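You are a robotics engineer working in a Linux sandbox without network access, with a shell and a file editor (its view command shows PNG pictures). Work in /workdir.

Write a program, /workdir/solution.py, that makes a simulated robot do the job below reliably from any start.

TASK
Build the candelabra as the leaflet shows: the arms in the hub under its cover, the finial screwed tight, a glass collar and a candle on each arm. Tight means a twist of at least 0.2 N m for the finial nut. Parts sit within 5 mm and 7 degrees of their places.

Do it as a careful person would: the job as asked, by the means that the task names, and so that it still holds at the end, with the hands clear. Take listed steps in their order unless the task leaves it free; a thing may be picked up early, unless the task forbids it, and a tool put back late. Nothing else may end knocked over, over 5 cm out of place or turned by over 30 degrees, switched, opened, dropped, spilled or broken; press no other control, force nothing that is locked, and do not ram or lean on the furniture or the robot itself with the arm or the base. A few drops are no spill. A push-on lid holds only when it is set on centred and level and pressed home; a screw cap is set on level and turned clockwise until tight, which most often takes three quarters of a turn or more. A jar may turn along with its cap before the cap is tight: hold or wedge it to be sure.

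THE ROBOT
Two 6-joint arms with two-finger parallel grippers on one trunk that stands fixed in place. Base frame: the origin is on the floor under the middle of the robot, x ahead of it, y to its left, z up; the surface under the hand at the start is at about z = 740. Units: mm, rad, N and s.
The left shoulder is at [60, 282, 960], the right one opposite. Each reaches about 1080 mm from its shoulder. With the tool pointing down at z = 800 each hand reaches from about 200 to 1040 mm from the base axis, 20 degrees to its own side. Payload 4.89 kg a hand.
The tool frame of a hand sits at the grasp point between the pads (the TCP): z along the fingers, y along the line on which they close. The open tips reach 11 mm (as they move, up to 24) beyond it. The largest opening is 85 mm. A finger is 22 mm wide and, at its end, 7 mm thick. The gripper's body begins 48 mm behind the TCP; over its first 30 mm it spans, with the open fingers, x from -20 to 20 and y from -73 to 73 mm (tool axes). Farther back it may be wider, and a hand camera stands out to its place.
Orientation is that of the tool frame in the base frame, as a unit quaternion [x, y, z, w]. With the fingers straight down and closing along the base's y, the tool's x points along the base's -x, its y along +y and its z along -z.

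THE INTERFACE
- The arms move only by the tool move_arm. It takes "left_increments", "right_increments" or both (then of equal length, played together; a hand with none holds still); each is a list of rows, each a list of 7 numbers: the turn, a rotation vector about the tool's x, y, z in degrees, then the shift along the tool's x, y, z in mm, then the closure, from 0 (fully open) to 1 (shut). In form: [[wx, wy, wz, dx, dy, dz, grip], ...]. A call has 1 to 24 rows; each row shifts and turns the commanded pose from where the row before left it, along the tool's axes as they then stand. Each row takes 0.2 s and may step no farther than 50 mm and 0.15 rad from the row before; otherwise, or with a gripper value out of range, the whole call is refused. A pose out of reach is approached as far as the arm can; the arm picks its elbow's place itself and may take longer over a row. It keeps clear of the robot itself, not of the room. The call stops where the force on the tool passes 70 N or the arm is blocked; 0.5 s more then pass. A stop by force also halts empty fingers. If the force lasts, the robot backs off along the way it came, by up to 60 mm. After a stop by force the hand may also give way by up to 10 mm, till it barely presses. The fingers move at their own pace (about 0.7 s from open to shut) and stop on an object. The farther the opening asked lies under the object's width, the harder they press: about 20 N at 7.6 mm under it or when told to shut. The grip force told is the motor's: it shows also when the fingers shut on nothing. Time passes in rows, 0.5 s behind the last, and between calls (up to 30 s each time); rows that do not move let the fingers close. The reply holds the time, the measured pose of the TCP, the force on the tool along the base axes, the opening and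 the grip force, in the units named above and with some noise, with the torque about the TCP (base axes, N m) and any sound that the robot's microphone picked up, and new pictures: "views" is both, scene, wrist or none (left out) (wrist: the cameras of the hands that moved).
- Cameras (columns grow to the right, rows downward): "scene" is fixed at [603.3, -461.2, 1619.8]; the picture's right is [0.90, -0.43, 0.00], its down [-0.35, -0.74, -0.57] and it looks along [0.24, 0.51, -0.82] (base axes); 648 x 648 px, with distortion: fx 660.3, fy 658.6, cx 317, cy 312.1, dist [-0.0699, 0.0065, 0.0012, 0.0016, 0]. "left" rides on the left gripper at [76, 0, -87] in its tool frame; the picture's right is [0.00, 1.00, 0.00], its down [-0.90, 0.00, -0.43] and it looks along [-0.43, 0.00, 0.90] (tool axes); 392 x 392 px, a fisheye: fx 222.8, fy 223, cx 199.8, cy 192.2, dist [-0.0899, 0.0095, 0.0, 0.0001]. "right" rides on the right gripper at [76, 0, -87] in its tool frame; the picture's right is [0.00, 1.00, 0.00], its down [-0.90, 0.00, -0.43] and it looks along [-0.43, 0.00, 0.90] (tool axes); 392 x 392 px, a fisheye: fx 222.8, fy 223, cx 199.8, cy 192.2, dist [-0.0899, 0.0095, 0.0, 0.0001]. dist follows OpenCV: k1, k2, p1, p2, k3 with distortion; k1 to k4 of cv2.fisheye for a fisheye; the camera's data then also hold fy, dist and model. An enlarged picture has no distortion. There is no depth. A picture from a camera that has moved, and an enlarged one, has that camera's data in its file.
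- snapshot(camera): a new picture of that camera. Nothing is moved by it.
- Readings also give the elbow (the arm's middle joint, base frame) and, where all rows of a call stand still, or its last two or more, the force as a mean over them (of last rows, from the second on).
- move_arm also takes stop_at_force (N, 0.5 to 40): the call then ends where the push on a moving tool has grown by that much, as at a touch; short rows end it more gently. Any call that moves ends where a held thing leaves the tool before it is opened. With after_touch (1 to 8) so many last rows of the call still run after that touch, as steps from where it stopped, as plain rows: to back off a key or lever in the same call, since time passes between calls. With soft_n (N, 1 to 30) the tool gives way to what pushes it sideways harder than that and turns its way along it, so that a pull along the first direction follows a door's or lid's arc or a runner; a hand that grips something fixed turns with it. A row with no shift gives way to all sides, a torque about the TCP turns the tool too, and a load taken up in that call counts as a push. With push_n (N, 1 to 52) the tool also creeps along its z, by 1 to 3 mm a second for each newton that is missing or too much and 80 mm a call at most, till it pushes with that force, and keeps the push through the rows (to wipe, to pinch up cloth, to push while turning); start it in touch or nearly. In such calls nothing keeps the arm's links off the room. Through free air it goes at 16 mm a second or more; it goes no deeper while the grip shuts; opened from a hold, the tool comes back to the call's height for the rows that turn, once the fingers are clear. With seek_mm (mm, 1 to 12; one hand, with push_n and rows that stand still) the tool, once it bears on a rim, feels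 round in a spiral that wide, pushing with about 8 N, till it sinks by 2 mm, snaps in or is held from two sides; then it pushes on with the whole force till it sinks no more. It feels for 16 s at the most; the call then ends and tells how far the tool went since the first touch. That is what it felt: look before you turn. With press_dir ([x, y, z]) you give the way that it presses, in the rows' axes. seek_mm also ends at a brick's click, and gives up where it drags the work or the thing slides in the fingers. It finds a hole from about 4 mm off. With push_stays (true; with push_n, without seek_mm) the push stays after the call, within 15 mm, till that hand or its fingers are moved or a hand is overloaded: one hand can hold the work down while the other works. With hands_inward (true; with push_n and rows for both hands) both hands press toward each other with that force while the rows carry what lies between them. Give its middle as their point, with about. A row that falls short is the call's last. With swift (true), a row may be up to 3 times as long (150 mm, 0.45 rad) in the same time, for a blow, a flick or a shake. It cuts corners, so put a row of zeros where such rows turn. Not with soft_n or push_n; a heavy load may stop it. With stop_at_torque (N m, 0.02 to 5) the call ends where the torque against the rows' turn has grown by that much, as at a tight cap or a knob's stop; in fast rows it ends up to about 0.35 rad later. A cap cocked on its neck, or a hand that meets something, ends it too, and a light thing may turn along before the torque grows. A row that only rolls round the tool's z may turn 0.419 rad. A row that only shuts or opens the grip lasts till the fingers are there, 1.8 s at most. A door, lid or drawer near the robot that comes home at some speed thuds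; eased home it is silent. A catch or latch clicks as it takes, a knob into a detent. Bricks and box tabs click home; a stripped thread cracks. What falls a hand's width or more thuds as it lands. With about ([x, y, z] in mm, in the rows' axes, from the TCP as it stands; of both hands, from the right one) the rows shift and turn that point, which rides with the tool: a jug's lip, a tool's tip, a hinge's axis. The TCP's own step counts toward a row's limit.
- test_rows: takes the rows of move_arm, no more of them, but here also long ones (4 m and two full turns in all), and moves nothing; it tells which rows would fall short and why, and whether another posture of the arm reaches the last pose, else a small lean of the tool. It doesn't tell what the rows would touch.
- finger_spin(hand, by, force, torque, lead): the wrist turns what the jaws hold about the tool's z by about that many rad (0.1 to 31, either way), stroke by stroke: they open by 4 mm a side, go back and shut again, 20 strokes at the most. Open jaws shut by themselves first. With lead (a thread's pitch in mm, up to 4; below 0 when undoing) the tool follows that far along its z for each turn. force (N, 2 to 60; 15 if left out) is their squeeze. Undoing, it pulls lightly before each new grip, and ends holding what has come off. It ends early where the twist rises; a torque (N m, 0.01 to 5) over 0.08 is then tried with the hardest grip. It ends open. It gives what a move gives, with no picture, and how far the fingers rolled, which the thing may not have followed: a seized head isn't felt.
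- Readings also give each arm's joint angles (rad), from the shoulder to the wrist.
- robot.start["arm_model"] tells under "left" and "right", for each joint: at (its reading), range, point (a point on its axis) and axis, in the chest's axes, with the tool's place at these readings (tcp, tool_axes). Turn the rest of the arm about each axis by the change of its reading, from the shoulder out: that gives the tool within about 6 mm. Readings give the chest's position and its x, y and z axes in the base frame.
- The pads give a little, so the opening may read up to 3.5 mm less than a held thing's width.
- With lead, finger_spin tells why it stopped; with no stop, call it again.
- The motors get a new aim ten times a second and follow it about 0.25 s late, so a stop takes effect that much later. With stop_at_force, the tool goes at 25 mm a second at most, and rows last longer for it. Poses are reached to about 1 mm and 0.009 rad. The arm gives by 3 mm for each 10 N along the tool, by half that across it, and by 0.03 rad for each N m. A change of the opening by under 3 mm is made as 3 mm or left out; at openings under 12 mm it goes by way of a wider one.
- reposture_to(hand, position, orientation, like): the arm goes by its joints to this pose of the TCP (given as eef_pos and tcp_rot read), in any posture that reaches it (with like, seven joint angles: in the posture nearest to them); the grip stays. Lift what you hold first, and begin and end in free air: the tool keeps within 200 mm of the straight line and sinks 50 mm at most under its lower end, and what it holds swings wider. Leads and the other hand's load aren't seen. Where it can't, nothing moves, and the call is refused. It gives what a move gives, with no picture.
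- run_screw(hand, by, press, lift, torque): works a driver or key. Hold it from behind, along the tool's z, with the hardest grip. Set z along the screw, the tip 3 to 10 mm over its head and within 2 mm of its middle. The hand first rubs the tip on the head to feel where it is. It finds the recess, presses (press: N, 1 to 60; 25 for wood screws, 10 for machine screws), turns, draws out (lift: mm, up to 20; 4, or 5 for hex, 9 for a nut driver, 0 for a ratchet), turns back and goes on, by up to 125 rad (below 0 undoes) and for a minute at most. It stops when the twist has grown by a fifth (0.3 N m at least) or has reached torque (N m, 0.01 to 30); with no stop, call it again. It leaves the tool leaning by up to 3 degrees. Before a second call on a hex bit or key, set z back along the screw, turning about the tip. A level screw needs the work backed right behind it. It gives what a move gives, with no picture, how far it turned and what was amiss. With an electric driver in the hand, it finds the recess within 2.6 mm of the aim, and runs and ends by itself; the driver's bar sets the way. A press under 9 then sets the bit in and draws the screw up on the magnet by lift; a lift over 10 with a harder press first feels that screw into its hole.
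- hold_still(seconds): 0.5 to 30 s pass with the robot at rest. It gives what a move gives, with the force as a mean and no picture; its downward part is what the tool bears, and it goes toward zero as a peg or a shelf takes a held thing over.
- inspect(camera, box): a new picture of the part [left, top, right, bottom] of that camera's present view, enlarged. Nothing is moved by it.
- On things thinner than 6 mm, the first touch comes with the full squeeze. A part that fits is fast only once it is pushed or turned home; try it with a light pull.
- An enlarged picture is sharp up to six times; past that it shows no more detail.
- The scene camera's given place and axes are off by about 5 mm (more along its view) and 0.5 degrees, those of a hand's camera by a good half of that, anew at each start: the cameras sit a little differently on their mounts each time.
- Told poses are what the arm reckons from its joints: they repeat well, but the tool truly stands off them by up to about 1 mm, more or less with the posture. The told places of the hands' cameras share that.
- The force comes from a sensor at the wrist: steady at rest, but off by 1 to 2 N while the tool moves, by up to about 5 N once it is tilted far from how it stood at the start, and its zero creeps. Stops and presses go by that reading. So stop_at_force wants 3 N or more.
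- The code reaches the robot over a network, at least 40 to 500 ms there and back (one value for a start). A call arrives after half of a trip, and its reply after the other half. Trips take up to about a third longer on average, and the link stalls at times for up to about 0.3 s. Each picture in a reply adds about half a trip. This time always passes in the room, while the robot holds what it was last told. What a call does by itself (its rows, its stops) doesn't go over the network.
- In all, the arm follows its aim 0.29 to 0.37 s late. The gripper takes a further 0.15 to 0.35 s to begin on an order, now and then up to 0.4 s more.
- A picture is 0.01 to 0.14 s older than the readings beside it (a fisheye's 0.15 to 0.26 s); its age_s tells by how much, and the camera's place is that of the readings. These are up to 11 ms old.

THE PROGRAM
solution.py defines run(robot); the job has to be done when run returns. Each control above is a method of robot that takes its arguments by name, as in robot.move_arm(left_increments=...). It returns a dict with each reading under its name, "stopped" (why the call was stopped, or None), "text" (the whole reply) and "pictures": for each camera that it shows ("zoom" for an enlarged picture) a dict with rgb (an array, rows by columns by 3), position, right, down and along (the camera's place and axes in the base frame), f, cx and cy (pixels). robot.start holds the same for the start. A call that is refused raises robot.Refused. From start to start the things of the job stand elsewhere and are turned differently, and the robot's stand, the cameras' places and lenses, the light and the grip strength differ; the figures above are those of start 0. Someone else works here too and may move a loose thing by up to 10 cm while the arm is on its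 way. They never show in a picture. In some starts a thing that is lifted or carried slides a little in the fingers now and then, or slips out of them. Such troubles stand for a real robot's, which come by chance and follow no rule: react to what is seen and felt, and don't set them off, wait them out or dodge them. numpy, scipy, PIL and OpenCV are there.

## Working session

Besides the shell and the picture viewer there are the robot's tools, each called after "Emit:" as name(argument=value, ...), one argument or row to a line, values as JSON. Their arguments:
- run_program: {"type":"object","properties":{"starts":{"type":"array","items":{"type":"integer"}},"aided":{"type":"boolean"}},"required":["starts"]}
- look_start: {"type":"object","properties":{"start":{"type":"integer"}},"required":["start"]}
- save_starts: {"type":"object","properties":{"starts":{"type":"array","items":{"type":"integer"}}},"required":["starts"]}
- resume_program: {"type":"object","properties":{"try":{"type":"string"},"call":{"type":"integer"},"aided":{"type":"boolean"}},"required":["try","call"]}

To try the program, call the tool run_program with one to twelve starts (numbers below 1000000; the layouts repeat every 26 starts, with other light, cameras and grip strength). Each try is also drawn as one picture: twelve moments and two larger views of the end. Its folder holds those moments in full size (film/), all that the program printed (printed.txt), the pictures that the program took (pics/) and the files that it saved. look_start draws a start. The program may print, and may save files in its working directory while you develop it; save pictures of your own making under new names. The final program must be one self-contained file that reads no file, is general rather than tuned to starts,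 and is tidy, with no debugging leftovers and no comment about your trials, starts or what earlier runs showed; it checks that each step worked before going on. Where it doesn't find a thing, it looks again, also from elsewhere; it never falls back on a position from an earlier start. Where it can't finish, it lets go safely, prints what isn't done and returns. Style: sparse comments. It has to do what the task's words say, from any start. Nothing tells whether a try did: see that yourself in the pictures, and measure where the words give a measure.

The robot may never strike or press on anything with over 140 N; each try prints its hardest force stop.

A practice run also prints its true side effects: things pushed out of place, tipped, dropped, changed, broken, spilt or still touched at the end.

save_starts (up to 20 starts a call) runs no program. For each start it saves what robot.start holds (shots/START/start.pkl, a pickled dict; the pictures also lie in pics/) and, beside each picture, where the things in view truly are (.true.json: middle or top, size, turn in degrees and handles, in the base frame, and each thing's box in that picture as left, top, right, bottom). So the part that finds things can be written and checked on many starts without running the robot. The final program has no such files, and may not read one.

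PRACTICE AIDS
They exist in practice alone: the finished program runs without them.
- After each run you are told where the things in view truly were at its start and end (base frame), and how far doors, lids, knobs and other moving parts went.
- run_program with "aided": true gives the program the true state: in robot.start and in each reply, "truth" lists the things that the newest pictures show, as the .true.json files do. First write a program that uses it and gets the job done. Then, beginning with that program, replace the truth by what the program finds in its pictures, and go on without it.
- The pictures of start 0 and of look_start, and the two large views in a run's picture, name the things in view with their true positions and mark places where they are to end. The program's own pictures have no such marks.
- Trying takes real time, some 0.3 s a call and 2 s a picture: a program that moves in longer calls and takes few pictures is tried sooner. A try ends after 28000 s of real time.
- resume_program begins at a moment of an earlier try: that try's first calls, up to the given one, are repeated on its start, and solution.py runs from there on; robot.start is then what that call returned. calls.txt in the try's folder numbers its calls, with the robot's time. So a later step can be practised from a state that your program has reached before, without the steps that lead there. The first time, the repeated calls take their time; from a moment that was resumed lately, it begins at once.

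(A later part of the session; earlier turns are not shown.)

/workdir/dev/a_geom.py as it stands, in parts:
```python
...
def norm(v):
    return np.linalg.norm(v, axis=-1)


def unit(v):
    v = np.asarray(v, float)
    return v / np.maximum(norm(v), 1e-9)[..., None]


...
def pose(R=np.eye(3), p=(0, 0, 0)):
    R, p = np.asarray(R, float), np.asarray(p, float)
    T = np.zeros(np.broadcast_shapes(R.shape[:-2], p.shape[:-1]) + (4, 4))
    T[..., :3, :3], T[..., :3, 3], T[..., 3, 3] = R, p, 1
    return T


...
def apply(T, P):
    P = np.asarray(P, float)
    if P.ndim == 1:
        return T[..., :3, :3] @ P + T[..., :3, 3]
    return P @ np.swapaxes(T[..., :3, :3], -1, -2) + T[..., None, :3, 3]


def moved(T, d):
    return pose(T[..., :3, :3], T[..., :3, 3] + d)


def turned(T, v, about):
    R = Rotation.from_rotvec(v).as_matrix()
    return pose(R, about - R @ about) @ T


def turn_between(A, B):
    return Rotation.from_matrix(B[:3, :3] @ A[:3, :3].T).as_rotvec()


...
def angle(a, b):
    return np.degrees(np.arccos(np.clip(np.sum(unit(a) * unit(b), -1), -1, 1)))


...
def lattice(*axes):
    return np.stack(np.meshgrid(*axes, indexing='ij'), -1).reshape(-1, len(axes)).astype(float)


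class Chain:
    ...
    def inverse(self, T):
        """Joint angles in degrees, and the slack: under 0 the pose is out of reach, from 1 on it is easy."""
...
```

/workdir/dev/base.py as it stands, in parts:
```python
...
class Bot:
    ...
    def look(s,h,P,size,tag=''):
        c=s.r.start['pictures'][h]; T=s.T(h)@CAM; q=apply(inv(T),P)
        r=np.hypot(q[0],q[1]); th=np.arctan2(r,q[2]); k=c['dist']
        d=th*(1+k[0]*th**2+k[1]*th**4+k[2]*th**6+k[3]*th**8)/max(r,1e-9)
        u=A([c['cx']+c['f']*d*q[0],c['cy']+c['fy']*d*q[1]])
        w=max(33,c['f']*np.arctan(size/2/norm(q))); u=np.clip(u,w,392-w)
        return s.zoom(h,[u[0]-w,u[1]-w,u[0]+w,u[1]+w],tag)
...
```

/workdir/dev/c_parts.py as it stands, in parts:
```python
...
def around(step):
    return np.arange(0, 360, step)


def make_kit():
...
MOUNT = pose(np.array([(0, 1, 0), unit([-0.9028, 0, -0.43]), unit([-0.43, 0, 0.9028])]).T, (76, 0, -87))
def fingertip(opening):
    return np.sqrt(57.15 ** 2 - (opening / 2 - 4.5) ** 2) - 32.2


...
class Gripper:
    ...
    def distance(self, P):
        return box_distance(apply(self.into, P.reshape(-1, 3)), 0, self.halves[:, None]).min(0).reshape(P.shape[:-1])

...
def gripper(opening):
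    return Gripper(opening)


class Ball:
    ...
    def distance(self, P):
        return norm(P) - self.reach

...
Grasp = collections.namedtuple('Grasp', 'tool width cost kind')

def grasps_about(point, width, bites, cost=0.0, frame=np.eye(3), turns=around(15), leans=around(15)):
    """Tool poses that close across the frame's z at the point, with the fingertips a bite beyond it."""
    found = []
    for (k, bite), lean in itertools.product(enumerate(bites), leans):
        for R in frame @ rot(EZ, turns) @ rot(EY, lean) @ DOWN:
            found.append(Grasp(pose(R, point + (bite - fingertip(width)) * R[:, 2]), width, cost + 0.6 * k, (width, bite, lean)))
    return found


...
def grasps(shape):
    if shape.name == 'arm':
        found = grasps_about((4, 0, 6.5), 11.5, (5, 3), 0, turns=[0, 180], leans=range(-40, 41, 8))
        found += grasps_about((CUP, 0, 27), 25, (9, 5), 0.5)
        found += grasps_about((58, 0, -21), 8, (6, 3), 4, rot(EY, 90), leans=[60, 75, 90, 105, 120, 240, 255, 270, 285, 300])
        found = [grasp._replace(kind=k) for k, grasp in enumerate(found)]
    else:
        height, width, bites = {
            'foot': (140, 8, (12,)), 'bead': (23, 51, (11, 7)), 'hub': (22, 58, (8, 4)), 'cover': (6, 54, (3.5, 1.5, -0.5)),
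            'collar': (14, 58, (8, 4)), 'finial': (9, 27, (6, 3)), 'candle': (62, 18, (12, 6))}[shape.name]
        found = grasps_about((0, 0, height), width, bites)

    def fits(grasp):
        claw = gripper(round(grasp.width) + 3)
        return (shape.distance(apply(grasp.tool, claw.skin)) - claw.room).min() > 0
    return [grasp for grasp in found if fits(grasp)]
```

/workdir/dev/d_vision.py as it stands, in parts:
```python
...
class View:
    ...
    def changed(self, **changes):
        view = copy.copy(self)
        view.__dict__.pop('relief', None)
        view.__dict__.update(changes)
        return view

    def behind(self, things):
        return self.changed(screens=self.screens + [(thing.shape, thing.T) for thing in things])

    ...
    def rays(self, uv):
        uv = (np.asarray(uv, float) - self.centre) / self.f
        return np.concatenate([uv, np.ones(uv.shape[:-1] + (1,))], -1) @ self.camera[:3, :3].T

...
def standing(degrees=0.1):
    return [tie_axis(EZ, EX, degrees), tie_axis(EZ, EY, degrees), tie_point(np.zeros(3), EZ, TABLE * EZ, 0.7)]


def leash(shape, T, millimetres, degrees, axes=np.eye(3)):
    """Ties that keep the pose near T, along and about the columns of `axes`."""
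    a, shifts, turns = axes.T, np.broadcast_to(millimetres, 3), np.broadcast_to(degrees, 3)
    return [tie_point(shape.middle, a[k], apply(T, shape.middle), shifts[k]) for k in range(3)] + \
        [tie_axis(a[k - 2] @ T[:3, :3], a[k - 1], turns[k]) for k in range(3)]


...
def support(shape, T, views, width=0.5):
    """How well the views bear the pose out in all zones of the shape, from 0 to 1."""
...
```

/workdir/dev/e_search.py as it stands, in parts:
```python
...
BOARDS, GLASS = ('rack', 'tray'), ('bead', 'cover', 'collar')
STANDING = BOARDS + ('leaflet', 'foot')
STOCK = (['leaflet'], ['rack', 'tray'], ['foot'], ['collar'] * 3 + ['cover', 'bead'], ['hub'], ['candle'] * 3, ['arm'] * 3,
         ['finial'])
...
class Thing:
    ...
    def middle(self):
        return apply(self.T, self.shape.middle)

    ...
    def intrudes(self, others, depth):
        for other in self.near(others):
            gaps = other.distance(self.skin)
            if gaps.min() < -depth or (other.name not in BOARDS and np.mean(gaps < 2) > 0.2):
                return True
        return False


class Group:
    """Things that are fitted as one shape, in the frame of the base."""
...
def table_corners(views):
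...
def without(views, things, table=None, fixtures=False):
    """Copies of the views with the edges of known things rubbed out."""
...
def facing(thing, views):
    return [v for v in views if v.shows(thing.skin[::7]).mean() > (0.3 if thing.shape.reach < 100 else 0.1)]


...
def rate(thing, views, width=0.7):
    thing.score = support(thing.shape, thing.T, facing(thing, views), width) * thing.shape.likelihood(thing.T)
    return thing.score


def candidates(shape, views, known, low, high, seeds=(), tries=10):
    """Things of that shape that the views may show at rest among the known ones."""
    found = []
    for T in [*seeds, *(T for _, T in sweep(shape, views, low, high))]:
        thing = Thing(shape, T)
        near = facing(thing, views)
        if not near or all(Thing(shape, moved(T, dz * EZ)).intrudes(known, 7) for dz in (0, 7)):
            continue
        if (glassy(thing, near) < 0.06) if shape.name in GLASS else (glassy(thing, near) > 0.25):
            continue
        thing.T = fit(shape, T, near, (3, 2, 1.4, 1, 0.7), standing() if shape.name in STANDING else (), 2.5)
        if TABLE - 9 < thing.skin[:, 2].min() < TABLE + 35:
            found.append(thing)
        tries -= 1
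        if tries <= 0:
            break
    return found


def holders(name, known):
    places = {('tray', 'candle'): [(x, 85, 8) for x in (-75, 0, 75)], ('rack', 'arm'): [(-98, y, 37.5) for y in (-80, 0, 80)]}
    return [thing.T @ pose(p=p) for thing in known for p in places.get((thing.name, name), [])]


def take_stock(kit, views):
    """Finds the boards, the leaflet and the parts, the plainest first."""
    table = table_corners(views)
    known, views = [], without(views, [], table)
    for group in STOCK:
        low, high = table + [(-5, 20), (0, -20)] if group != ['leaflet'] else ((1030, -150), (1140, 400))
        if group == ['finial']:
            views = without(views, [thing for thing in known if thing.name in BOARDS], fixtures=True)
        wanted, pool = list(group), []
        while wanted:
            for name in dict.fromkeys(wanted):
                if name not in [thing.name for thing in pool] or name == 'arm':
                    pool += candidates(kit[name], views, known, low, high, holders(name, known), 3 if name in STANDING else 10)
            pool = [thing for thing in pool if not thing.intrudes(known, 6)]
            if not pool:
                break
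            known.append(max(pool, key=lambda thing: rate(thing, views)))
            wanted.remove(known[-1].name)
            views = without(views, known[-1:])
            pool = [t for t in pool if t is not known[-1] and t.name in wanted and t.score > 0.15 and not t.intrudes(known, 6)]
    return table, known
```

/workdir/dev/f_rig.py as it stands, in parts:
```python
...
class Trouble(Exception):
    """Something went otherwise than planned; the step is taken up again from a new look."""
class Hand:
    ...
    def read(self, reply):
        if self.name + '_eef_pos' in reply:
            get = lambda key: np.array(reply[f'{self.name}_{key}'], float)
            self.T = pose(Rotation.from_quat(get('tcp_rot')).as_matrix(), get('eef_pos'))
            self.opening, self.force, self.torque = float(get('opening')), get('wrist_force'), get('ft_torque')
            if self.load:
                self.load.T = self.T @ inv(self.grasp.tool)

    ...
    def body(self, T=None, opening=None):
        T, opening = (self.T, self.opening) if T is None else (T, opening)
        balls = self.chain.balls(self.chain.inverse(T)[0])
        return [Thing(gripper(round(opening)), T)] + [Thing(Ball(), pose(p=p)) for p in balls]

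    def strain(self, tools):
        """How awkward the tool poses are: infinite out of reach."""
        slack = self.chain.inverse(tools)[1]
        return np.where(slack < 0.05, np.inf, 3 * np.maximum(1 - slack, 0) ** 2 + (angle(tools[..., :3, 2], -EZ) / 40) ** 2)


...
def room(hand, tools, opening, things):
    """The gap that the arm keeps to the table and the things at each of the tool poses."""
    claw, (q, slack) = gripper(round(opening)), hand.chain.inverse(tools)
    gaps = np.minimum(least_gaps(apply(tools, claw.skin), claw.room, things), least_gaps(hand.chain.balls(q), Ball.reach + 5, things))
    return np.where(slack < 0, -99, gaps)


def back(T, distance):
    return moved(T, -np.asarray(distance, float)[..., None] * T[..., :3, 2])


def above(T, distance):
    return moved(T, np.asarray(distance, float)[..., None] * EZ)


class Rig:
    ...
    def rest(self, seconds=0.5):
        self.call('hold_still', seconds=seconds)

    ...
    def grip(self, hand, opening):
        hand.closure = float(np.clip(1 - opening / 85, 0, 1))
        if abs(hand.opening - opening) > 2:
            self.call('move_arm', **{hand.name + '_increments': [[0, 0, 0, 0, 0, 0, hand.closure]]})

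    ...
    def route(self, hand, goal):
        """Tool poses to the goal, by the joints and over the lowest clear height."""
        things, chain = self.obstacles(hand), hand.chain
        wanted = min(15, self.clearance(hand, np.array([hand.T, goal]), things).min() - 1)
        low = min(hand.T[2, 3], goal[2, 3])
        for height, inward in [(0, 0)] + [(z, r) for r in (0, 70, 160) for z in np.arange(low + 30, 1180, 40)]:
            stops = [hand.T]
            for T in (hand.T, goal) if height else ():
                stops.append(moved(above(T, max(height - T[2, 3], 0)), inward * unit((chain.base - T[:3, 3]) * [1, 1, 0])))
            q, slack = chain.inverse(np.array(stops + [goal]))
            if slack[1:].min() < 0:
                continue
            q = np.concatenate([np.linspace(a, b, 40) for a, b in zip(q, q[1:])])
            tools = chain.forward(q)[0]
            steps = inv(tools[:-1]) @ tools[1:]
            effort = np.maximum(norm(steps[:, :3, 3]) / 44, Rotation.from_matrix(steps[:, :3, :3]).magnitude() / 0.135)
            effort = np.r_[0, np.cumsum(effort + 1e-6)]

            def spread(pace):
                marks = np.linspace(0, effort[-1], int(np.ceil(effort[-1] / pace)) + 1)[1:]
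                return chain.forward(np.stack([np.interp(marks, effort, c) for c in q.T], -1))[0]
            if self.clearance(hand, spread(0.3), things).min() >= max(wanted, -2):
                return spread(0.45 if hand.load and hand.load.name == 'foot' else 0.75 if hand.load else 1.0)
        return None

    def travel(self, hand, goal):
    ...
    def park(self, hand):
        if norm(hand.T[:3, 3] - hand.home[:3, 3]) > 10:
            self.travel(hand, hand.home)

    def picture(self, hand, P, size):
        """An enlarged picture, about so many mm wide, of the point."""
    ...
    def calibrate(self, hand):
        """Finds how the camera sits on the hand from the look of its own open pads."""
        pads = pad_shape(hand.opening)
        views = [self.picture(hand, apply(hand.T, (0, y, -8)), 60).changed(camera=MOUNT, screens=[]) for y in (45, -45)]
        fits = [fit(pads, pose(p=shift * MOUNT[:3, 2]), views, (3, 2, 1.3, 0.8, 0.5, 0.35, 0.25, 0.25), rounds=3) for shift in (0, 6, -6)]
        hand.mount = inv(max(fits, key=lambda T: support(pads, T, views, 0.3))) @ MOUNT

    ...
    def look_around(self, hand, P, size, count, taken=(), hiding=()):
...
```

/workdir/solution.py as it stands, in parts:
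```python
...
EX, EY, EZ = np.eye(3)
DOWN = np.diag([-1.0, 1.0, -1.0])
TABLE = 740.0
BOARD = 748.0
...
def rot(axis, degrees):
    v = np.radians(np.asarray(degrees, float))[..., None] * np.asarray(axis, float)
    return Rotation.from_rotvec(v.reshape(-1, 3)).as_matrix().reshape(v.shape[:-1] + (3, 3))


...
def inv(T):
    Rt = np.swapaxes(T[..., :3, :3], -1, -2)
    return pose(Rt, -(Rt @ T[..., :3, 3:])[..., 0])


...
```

```bash
cd /workdir; python3 - <<'E'
p='/workdir/dev/c_parts.py'; s=open(p).read()
s=s.replace("        found += grasps_about((58, 0, -21), 8, (6, 3), 4, rot(EY, 90), leans=[60, 75, 90, 105, 120, 240, 255, 270, 285, 300])\n","")
s=s.replace("""def grasps_about(point, width, bites, cost=0.0, frame=np.eye(3), turns=around(15), leans=around(15)):
    \"\"\"Tool poses that close across the frame's z at the point, with the fingertips a bite beyond it.\"\"\"
    found = []
    for (k, bite), lean in itertools.product(enumerate(bites), leans):
        for R in frame @ rot(EZ, turns) @ rot(EY, lean) @ DOWN:
            found.append(Grasp(pose(R, point + (bite - fingertip(width)) * R[:, 2]), width, cost + 0.6 * k, (width, bite, lean)))
""","""def grasps_about(point, width, bites, cost=0.0, turns=around(15), leans=around(15)):
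    \"\"\"Tool poses that close across the part's axis at the point, with the fingertips a bite beyond it.\"\"\"
    found = []
    for (k, bite), lean in itertools.product(enumerate(bites), leans):
        for R in rot(EZ, turns) @ rot(EY, lean) @ DOWN:
            blind = (max(30 - angle(R @ MOUNT[:3, 3], EZ), 0) / 20) ** 2
            found.append(Grasp(pose(R, point + (bite - fingertip(width)) * R[:, 2]), width, cost + blind + 0.6 * k, (bite, lean)))
""")
open(p,'w').write(s)
p='/workdir/dev/e_search.py'; s=open(p).read()
s=s[:s.index("\n\ndef take_stock")]
s=s.replace("def candidates(shape, views, known, low, high, seeds=(), tries=10):","def candidates(shape, views, known, low, high, seeds=(), tries=10, barred=()):")
s=s.replace("""        near = facing(thing, views)
        if not near or""","""        if any(other.shape is shape and norm(other.middle - thing.middle) < 25 for other in barred):
            continue
        near = facing(thing, views)
        if not near or""")
open(p,'w').write(s)
p='/workdir/dev/f_rig.py'; s=open(p).read()
s=s.replace("""        low = min(hand.T[2, 3], goal[2, 3])
        for height, inward in [(0, 0)] + [(z, r) for r in (0, 70, 160) for z in np.arange(low + 30, 1180, 40)]:
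""","""        low = min(hand.T[2, 3], goal[2, 3])
        straight = [(0, 0)] if low > 885 or norm(goal[:3, 3] - hand.T[:3, 3]) < 120 else []
        for height, inward in straight + [(z, r) for r in (0, 70, 160) for z in np.arange(max(low + 30, 890), 1180, 40)]:
""")
open(p,'w').write(s)
E
cat > dev/g_look.py <<'E'


# ---------------------------------------------------------------- keeping track of the parts

FINE = (2, 1.3, 0.8, 0.5, 0.35)
PLAIN = {'collar': 0.4, 'cover': 0.38, 'bead': 0.36, 'hub': 0.3, 'candle': 0.24, 'arm': 0.2, 'finial': 0.22}
SURE = {'foot': 0.2, 'collar': 0.35, 'cover': 0.25, 'bead': 0.25, 'hub': 0.25, 'candle': 0.18, 'arm': 0.18, 'finial': 0.18}


class Scout(Rig):
    def __init__(self, robot):
        super().__init__(robot)
        self.kit, self.table, self.built = make_kit(), None, []

    def others(self, *excepted):
        return [thing for thing in self.things if not thing.lost and thing not in excepted]

    def free_hand(self, P):
        return min(self.hands, key=lambda hand: norm(P - hand.chain.base) + 1e4 * bool(hand.load))

    def survey(self, shift=0.0):
        views = []
        for hand, stations in zip(self.hands, ((620, 420, 220), (-460, -270, -90, 60))):
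            self.grip(hand, 85)
            for y in stations:
                tool = pose(rot(EY, -14) @ DOWN, (770 - shift, y + shift, 1075))
                self.travel(hand, tool)
                self.rest()
                if hand.mount is MOUNT:
                    self.calibrate(hand)
                views += [self.picture(hand, (x, y + shift, BOARD), 375) for x in (690, 900)]
            self.park(hand)
        return views

    def take_stock(self):
        views = self.survey()
        self.table = table_corners(views)
        for names in STOCK:
            missing = self.find(names, views)
            for shift in (60, -35):
                if missing:
                    missing = self.find(missing, self.survey(shift))
            if missing:
                raise Trouble(f'the {missing[0]} was not found')

    def find(self, names, views, around=None):
        """Adds things of these names that the views show, doubtful ones after a close look. Returns the names left."""
        low, high = self.table + [(-5, 20), (0, -20)]
        if names == ['leaflet']:
            low, high = (1030, -150), (1140, 400)
        elif around is not None:
            low, high = np.maximum(low, around[:2] - 150), np.minimum(high, around[:2] + 150)
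        views = without(views, self.others(), self.table, names == ['finial'])
        names, pool, barred = list(names), [], []
        while names and len(barred) < 5:
            known = self.others()
            for name in dict.fromkeys(names):
                if name == 'arm' or name not in [thing.name for thing in pool]:
                    tries = 3 if name in STANDING else 10
                    pool += candidates(self.kit[name], views, known, low, high, holders(name, known), tries, barred)
            pool = [thing for thing in pool if not thing.intrudes(known, 6)]
            if not pool:
                break
            best = max(pool, key=lambda thing: rate(thing, views))
            pool.remove(best)
            self.note('found', best.name, best.middle, best.score)  #D
            if best.score >= PLAIN.get(best.name, 0.12) or self.examine(best):
                self.things.append(best)
                names.remove(best.name)
                views = without(views, [best])
            else:
                barred.append(best)
            pool = [t for t in pool if t.name in names and t.score > 0.15 and norm(t.middle - best.middle) > 25]
        return names

    def sharpen(self, thing, views):
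        """Fits the thing closely to the views, past the things that hide some of it."""
        views = [view.behind(thing.near(self.others(thing), 40)) for view in views]
        thing.T = fit(thing.shape, thing.T, views, FINE, standing() if thing.name == 'foot' else ())
        return rate(thing, views, 0.45)

    def examine(self, thing, hand=None):
        """Looks closely at the place of a loose thing. Updates its pose, or tells that it is not there."""
        P, shape, known = thing.middle, thing.shape, self.others(thing)
        hand, views = hand or self.free_hand(P), []
        self.grip(hand, 85)
        for count in (2, 1):
            views += self.look_around(hand, P, 2 * shape.reach + 60, count, views, thing.near(known, 150))
            clean = without(views, [t for t in thing.near(known, 100) if t.name not in BOARDS])
            pool = candidates(shape, clean, known, P[:2] - 45, P[:2] + 45, [thing.T, *holders(thing.name, known)], 6)
            pool = [t for t in pool if norm(t.middle - P) < 70 and not t.intrudes(known, 6)]
            pool = sorted(pool, key=lambda t: -rate(t, clean))[:3]
            if pool and thing.name == 'bead':
                pool = sorted([Thing(shape, pose(R, pool[0].middle - R @ shape.middle)) for R in shape.rests],
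                              key=lambda t: -rate(t, clean, 1.5))[:4]
                pool += [Thing(shape, t.T @ pose(rot(EX, 180), 2 * shape.middle)) for t in pool]
            best = max(pool, key=lambda t: self.sharpen_as(t, thing, views), default=None)
            self.note('examined', thing.name, [(t.middle, angle(t.T[:3, 2], EZ), t.score) for t in pool])  #D
            if best and best.score > SURE[thing.name]:
                thing.T, thing.score = best.T, best.score
                self.compare(thing)  #D
                return True
            if not best or best.score < 0.5 * SURE[thing.name]:
                break
        return False

    def sharpen_as(self, trial, thing, views):
        was, thing.lost = thing.lost, True
        score = self.sharpen(trial, views)
        thing.lost = was
        return score

    def recover(self, thing):
        """Finds a thing that is not where it was: nearby first, then anywhere on the table."""
        self.things.remove(thing)
        P = np.r_[np.clip(thing.middle[:2], *self.table), BOARD]
        hand = self.free_hand(P)
        self.grip(hand, 85)
        self.park(hand.other)
        if self.find([thing.name], self.look_around(hand, P, 340, 3), P):
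            if all(self.find([thing.name], self.survey(shift)) for shift in (0, 60)):
                thing.lost = True
                self.things.append(thing)
                raise Trouble(f'the {thing.name} was not found again')
        return self.things[-1]

    def aligned(self, view, anchors, screens):
        """The view with its camera shifted so that the anchors are where they are known to be, or None."""
        group, seen = Group(anchors), view.behind(screens)
        ray = unit(view.rays(view.size / 2))
        across = unit(np.cross(ray, view.camera[:3, 0]))
        ties = leash(group, pose(), (3, 3, 0.05), 0.01, np.c_[np.cross(across, ray), across, ray])
        D = fit(group, pose(), [seen], (3,) + FINE, ties)
        score = support(group, D, [seen], 0.45)
        self.note('aligned', [a.name for a in anchors], D[:3, 3], score)  #D
        return view.changed(camera=inv(D) @ view.camera) if score > 0.17 and norm(apply(D, group.middle) - group.middle) < 7 else None

    def watch_load(self, hand, views=None, slack=(2, 0.3, 2)):
        """Updates how the part sits in the fingers."""
        thing, axes = hand.load, hand.T[:3, :3]
        if views is None:
            self.rest()
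            views = [self.picture(hand, thing.middle, 2 * thing.shape.reach + 35)]
        views = [view.behind(thing.near(self.others(thing), 40)) for view in views]
        pads = apply(hand.T, (0, 0, 10))

        def settle(start):
            T = fit(thing.shape, start, views, (3,) + FINE, leash(thing.shape, start, slack, (1.5, 5, 1.5), axes))
            return support(thing.shape, T, views, 0.45), T
        score, T = settle(thing.T)
        if score < 1.2 * SURE[thing.name]:
            slides = [moved(turned(thing.T, turn * axes[:, 1], pads), axes @ [x, 0, z])
                      for turn in (0, 0.2, -0.2, 0.45, -0.45) for x in (0, 6, -6) for z in (0, 6, 12, -6)]
            slides.sort(key=lambda S: -support(thing.shape, S, views, 2.0))
            score, T = max([(score, T)] + [settle(S) for S in slides[:4]], key=lambda found: found[0])
        self.note('load', thing.name, score, (apply(T, thing.shape.middle) - thing.middle) @ axes, np.degrees(turn_between(thing.T, T)) @ axes)  #D
        if score > 0.6 * SURE[thing.name]:
            thing.T, hand.grasp = T, hand.grasp._replace(tool=inv(T) @ hand.T)
        return score > 0.6 * SURE[thing.name]

    def locate_work(self, hand):
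        """Finds the candelabra as far as it is built, where it was or nearby."""
        foot = self.built[0]
        self.grip(hand, 85)
        for wide in (False, True):
            if wide:
                views = self.look_around(hand, foot.middle, 380, 3)
                P, loose = foot.middle[:2], self.others(*self.built)
                pool = candidates(foot.shape, without(views, loose, self.table), loose, P - 150, P + 150, tries=4)
                if not pool:
                    break
                shift = (max(pool, key=lambda t: rate(t, views)).middle - foot.middle) * [1, 1, 0]
                turns = [turned(pose(p=shift), np.radians(a) * EZ, foot.middle + shift) for a in around(4 if self.built[2:] else 360)]
                self.shift_work(max(turns, key=lambda D: support(Group(self.built[2:] or self.built), D, views, 2.0)))
            group = Group(self.built)
            views = self.look_around(hand, foot.middle + 25 * EZ, 200, 2)
            views = [view.behind(foot.near(self.others(*self.built), 60)) for view in views]
            ties = leash(group, pose(), (9, 9, 1), (0.02, 0.02, 5))
            D = fit(group, pose(), views, (4, 3) + FINE, ties)
            self.note('work', apply(D, foot.middle), np.degrees(turn_between(pose(), D)), support(group, D, views, 0.45))  #D
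            if support(group, D, views, 0.45) > 0.2:
                return self.shift_work(D)
        raise Trouble('the candelabra was not found')

    def shift_work(self, D):
        for thing in self.built:
            thing.T = D @ thing.T
E
cat > dev/h_plan.py <<'E'


# ---------------------------------------------------------------- planning grasps

APPROACH = np.array([0, 10, 22, 36, 52, 75.0])
SPINS = pose(rot(EZ, around(15)))


class Place(collections.namedtuple('Place', 'name seat offset depth spins')):
    """Where a part belongs: on which thing, and how deep it slides on."""

    @property
    def goals(self):
        return self.seat.T @ self.offset @ self.spins


def widest(width, clear, margins):
    return next((min(width + margin, 85) for margin in margins if clear(min(width + margin, 85))), None)


class Planner:
    """Finds how a part can get to its place: at once, by way of the table, or from hand to hand."""

    def __init__(self, scout, thing, place, gap=1.5):
        self.scout, self.thing, self.place, self.gap = scout, thing, place, gap
        self.things, self.grasps, self.known = scout.others(thing), grasps(thing.shape), {}

    def once(self, key, work):
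        if key not in self.known:
            self.known[key] = work()
        return self.known[key]

    def leaving(self, hand, tool, width, things, margins):
        """The opening at which the fingers can come to the pose and close there, or None."""
        if room(hand, tool[None], width + 4, things)[0] < self.gap:
            return None
        return widest(width, lambda opening: room(hand, back(tool, APPROACH), opening, things).min() >= self.gap, margins)

    def settings(self, hand, grasp, goals, rise):
        """The goals at which the hand can set the part on from above and let go, each with the opening for that."""
        tools = goals @ grasp.tool
        cost = hand.strain(tools) + hand.strain(above(tools, rise)) + norm(hand.chain.inverse(tools)[0] - hand.joints) / 300
        for k in np.argsort(cost)[:np.isfinite(cost).sum()]:
            opening = self.leaving(hand, tools[k], grasp.width, self.things, (18, 10))
            if opening and room(hand, above(tools[k], np.linspace(0, rise, 7)), grasp.width, self.things).min() >= self.gap:
                if self.thing.shape.distance(apply(back(grasp.tool, APPROACH), gripper(round(opening)).skin)).min() > 1:
                    yield goals[k], opening

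    def direct(self, hand, grasp):
        if self.thing.name == 'arm' and grasp.width > 20:
            return None
        if angle(grasp.tool[:3, 2], -EZ) > (8 if self.thing.name == 'finial' else 65):
            return None
        return self.once((hand.name, grasp.kind), lambda: next(self.settings(hand, grasp, self.place.goals, self.place.depth + 25), None))

    def spots(self):
        """Free places on the bare table, the nearest to the middle and to the part first."""
        P = lattice(np.arange(self.scout.table[0, 0] + 55, 900, 25), np.arange(-300, 500, 25), [TABLE + 6])
        gaps = np.min([thing.distance(P + h * EZ) - 25 * (thing.name not in BOARDS) for thing in self.things for h in (0, 100)], 0)
        cost = norm(P - self.thing.middle) / 200 + np.maximum(90 - gaps, 0) / 25 + np.max([norm(P - h.chain.base) for h in self.scout.hands], 0) / 80
        return [p - 6 * EZ for p in P[np.argsort(cost)][gaps[np.argsort(cost)] > self.thing.shape.reach + 5][:10]]

    def by_table(self, hand, grasp):
        if self.thing.name in ('arm', 'candle') or angle(grasp.tool[:3, 2], -EZ) > 62:
            return None

        def work():
            for k, spot in enumerate(self.once('spots', self.spots)):
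                setting = next(self.settings(hand, grasp, moved(SPINS, spot), 25), None)
                if setting and self.once(('from', k), lambda: self.pick(pose(p=spot), [self.direct])):
                    return setting
        return self.once(('table', hand.name, grasp.kind), work)

    def by_hands(self, giver, grasp, ways=None):
        """Where the giver holds the part out, the other hand's grasp on it, and both openings."""
        taker, shape = giver.other, self.thing.shape
        options = [g for g in self.grasps if angle(g.tool[:3, 2], grasp.tool[:3, 2]) > 60]
        options.sort(key=lambda g: g.cost + abs(angle(g.tool[:3, 2], grasp.tool[:3, 2]) - 110) / 40 + angle(g.tool[:3, 2], -EZ) / 40)
        tried = 0
        for second in options:
            if not any(way(taker, second) for way in ways or [self.direct]):
                continue
            held, holds = Thing(gripper(round(grasp.width + 12)), grasp.tool), Thing(gripper(round(second.width)), second.tool)
            coming, going = gripper(round(second.width + 16)), back(grasp.tool, APPROACH[::2])
            if (held.distance(apply(second.tool, coming.skin)) - 3 * coming.room).min() > 4 and \
                    held.distance(apply(back(second.tool, APPROACH[1::2]), coming.skin)).min() > 6 and \
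                    holds.distance(apply(going, held.shape.skin)).min() > 4:
                meeting = self.meeting(giver, grasp, second)
                if meeting is not None:
                    return meeting, second
                tried += 1
                if tried > 3:
                    break
        return None

    def meeting(self, giver, grasp, second):
        taker, a = giver.other, lattice(around(30), [0, 25, 45, 65, 85], around(30))
        R = rot(EZ, a[:, 0]) @ rot(EY, -a[:, 1]) @ DOWN @ rot(EZ, a[:, 2]) @ grasp.tool[:3, :3].T
        P = lattice([720, 820], [-80, 40, 160, 280], [880, 960, 1040])
        poses = pose(R[:, None], P - (R @ self.thing.shape.middle)[:, None]).reshape(-1, 4, 4)
        cost = giver.strain(poses @ grasp.tool) + taker.strain(poses @ second.tool) + poses[:, 2, 3] / 150
        for k in np.argsort(cost)[:min(np.isfinite(cost).sum(), 60)]:
            gives, takes = back(poses[k] @ grasp.tool, [0, 75]), back(poses[k] @ second.tool, [0, 75, 120])
            limbs = giver.body(gives[0], grasp.width)[1:]
            if room(giver, gives, 85, self.things).min() >= 24 and room(taker, takes, 85, self.things + limbs).min() >= 24:
                return poses[k]
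        return None

    def by_both(self, giver, grasp):
        return self.by_hands(giver, grasp, [self.by_table] if self.thing.name != 'arm' else [self.by_hands])

    def pick(self, T, ways, avoided=()):
        """The handiest grasp on the part at T from which one of the ways leads on: hand, grasp and opening."""
        tools, own = T @ np.array([g.tool for g in self.grasps]), np.array([g.cost for g in self.grasps])
        for tool in avoided:
            own = own + 3 * (angle(tools[:, :3, 1], tool[:3, 1]) + angle(tools[:, :3, 2], tool[:3, 2]) < 40)
        hands = self.scout.hands
        cost = np.array([hand.strain(tools) + hand.strain(back(tools, 75)) + own for hand in hands])
        cost[:, angle(tools[:, :3, 2], -EZ) > 68] = np.inf
        order = np.argsort(cost, None)[:np.isfinite(cost).sum()]
        things = self.things + [Thing(self.thing.shape, T)]
        for way in ways:
            best, costly = (np.inf, None), 0
            for h, k in zip(*np.unravel_index(order, cost.shape)):
                hand, grasp = hands[h], self.grasps[k]
                if cost[h, k] >= best[0] or costly > 40:
                    break
                cheap = way in (self.direct, self.by_table)
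                if cheap and not way(hand, grasp):
                    continue
                gap = room(hand, tools[k, None], grasp.width + 4, self.things)[0]
                opening = gap >= self.gap and widest(
                    grasp.width, lambda w: room(hand, back(tools[k], APPROACH), w, things).min() >= self.gap, (26, 18, 11))
                total = cost[h, k] + max(4 - gap, 0) / 2 + (min(grasp.width + 26, 85) - (opening or 0)) / 10
                if opening and total < best[0] and room(hand, above(tools[k], [15, 35]), grasp.width, self.things).min() > 0:
                    costly += not cheap
                    if cheap or way(hand, grasp):
                        best = (total, (hand, grasp, opening))
            if best[1]:
                return best[1]
        return None
E
```

```text
(no output)
```

```bash
cd /workdir; ls -la . dev; wc -l dev/[a-h]_*.py
```

```text
.:
total 3416
drwxr-xr-x  7 agent agent    4096 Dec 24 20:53 .
drwxr-xr-x 22 root  root     4096 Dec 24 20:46 ..
drwxr-xr-x  2 agent agent    4096 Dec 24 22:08 dev
-rw-r--r--  1 agent agent 2004743 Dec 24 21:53 m1.png
-rw-r--r--  1 agent agent 1440205 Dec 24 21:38 m2.png
drwxr-xr-x  2 agent agent    4096 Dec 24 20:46 pics
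drwxr-xr-x 22 agent agent    4096 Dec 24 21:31 runs
drwxr-xr-x 15 agent agent    4096 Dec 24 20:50 shots
-rw-r--r--  1 agent agent     563 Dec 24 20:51 show_truth.py
-rw-r--r--  1 agent agent    8440 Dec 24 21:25 solution.py
drwxr-xr-x  3 agent agent    4096 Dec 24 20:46 start0

dev:
total 152
drwxr-xr-x 2 agent agent  4096 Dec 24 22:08 .
drwxr-xr-x 7 agent agent  4096 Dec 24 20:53 ..
-rw-r--r-- 1 agent agent  5109 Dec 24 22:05 a_geom.py
-rw-r--r-- 1 agent agent  9981 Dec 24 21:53 b_shapes.py
-rw-r--r-- 1 agent agent  2656 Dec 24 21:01 base.py
-rw-r--r-- 1 agent agent 10834 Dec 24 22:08 c_parts.py
-rw-r--r-- 1 agent agent  8207 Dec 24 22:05 d_vision.py
-rw-r--r-- 1 agent agent 10299 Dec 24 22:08 e_search.py
-rw-r--r-- 1 agent agent   705 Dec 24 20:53 exp1.py
-rw-r--r-- 1 agent agent  1260 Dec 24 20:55 exp2.py
-rw-r--r-- 1 agent agent  2096 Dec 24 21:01 exp3.py
-rw-r--r-- 1 agent agent  1291 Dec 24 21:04 exp4.py
-rw-r--r-- 1 agent agent  1420 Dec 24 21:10 exp5.py
-rw-r--r-- 1 agent agent  1121 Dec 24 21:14 exp6.py
-rw-r--r-- 1 agent agent   955 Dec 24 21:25 exp7.py
-rw-r--r-- 1 agent agent 11183 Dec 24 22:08 f_rig.py
-rw-r--r-- 1 agent agent  9899 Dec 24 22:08 g_look.py
-rw-r--r-- 1 agent agent  7932 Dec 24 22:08 h_plan.py
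-rw-r--r-- 1 agent agent   854 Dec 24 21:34 load.py
-rw-r--r-- 1 agent agent   642 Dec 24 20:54 mont.py
-rw-r--r-- 1 agent agent   500 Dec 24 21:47 off.py
-rw-r--r-- 1 agent agent  3208 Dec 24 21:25 old_parts.py
-rw-r--r-- 1 agent agent  1230 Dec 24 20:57 rect.py
-rw-r--r-- 1 agent agent   983 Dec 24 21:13 tools.py
  144 dev/a_geom.py
  194 dev/b_shapes.py
  197 dev/c_parts.py
  183 dev/d_vision.py
  211 dev/e_search.py
  227 dev/f_rig.py
  187 dev/g_look.py
  141 dev/h_plan.py
 1484 total
```

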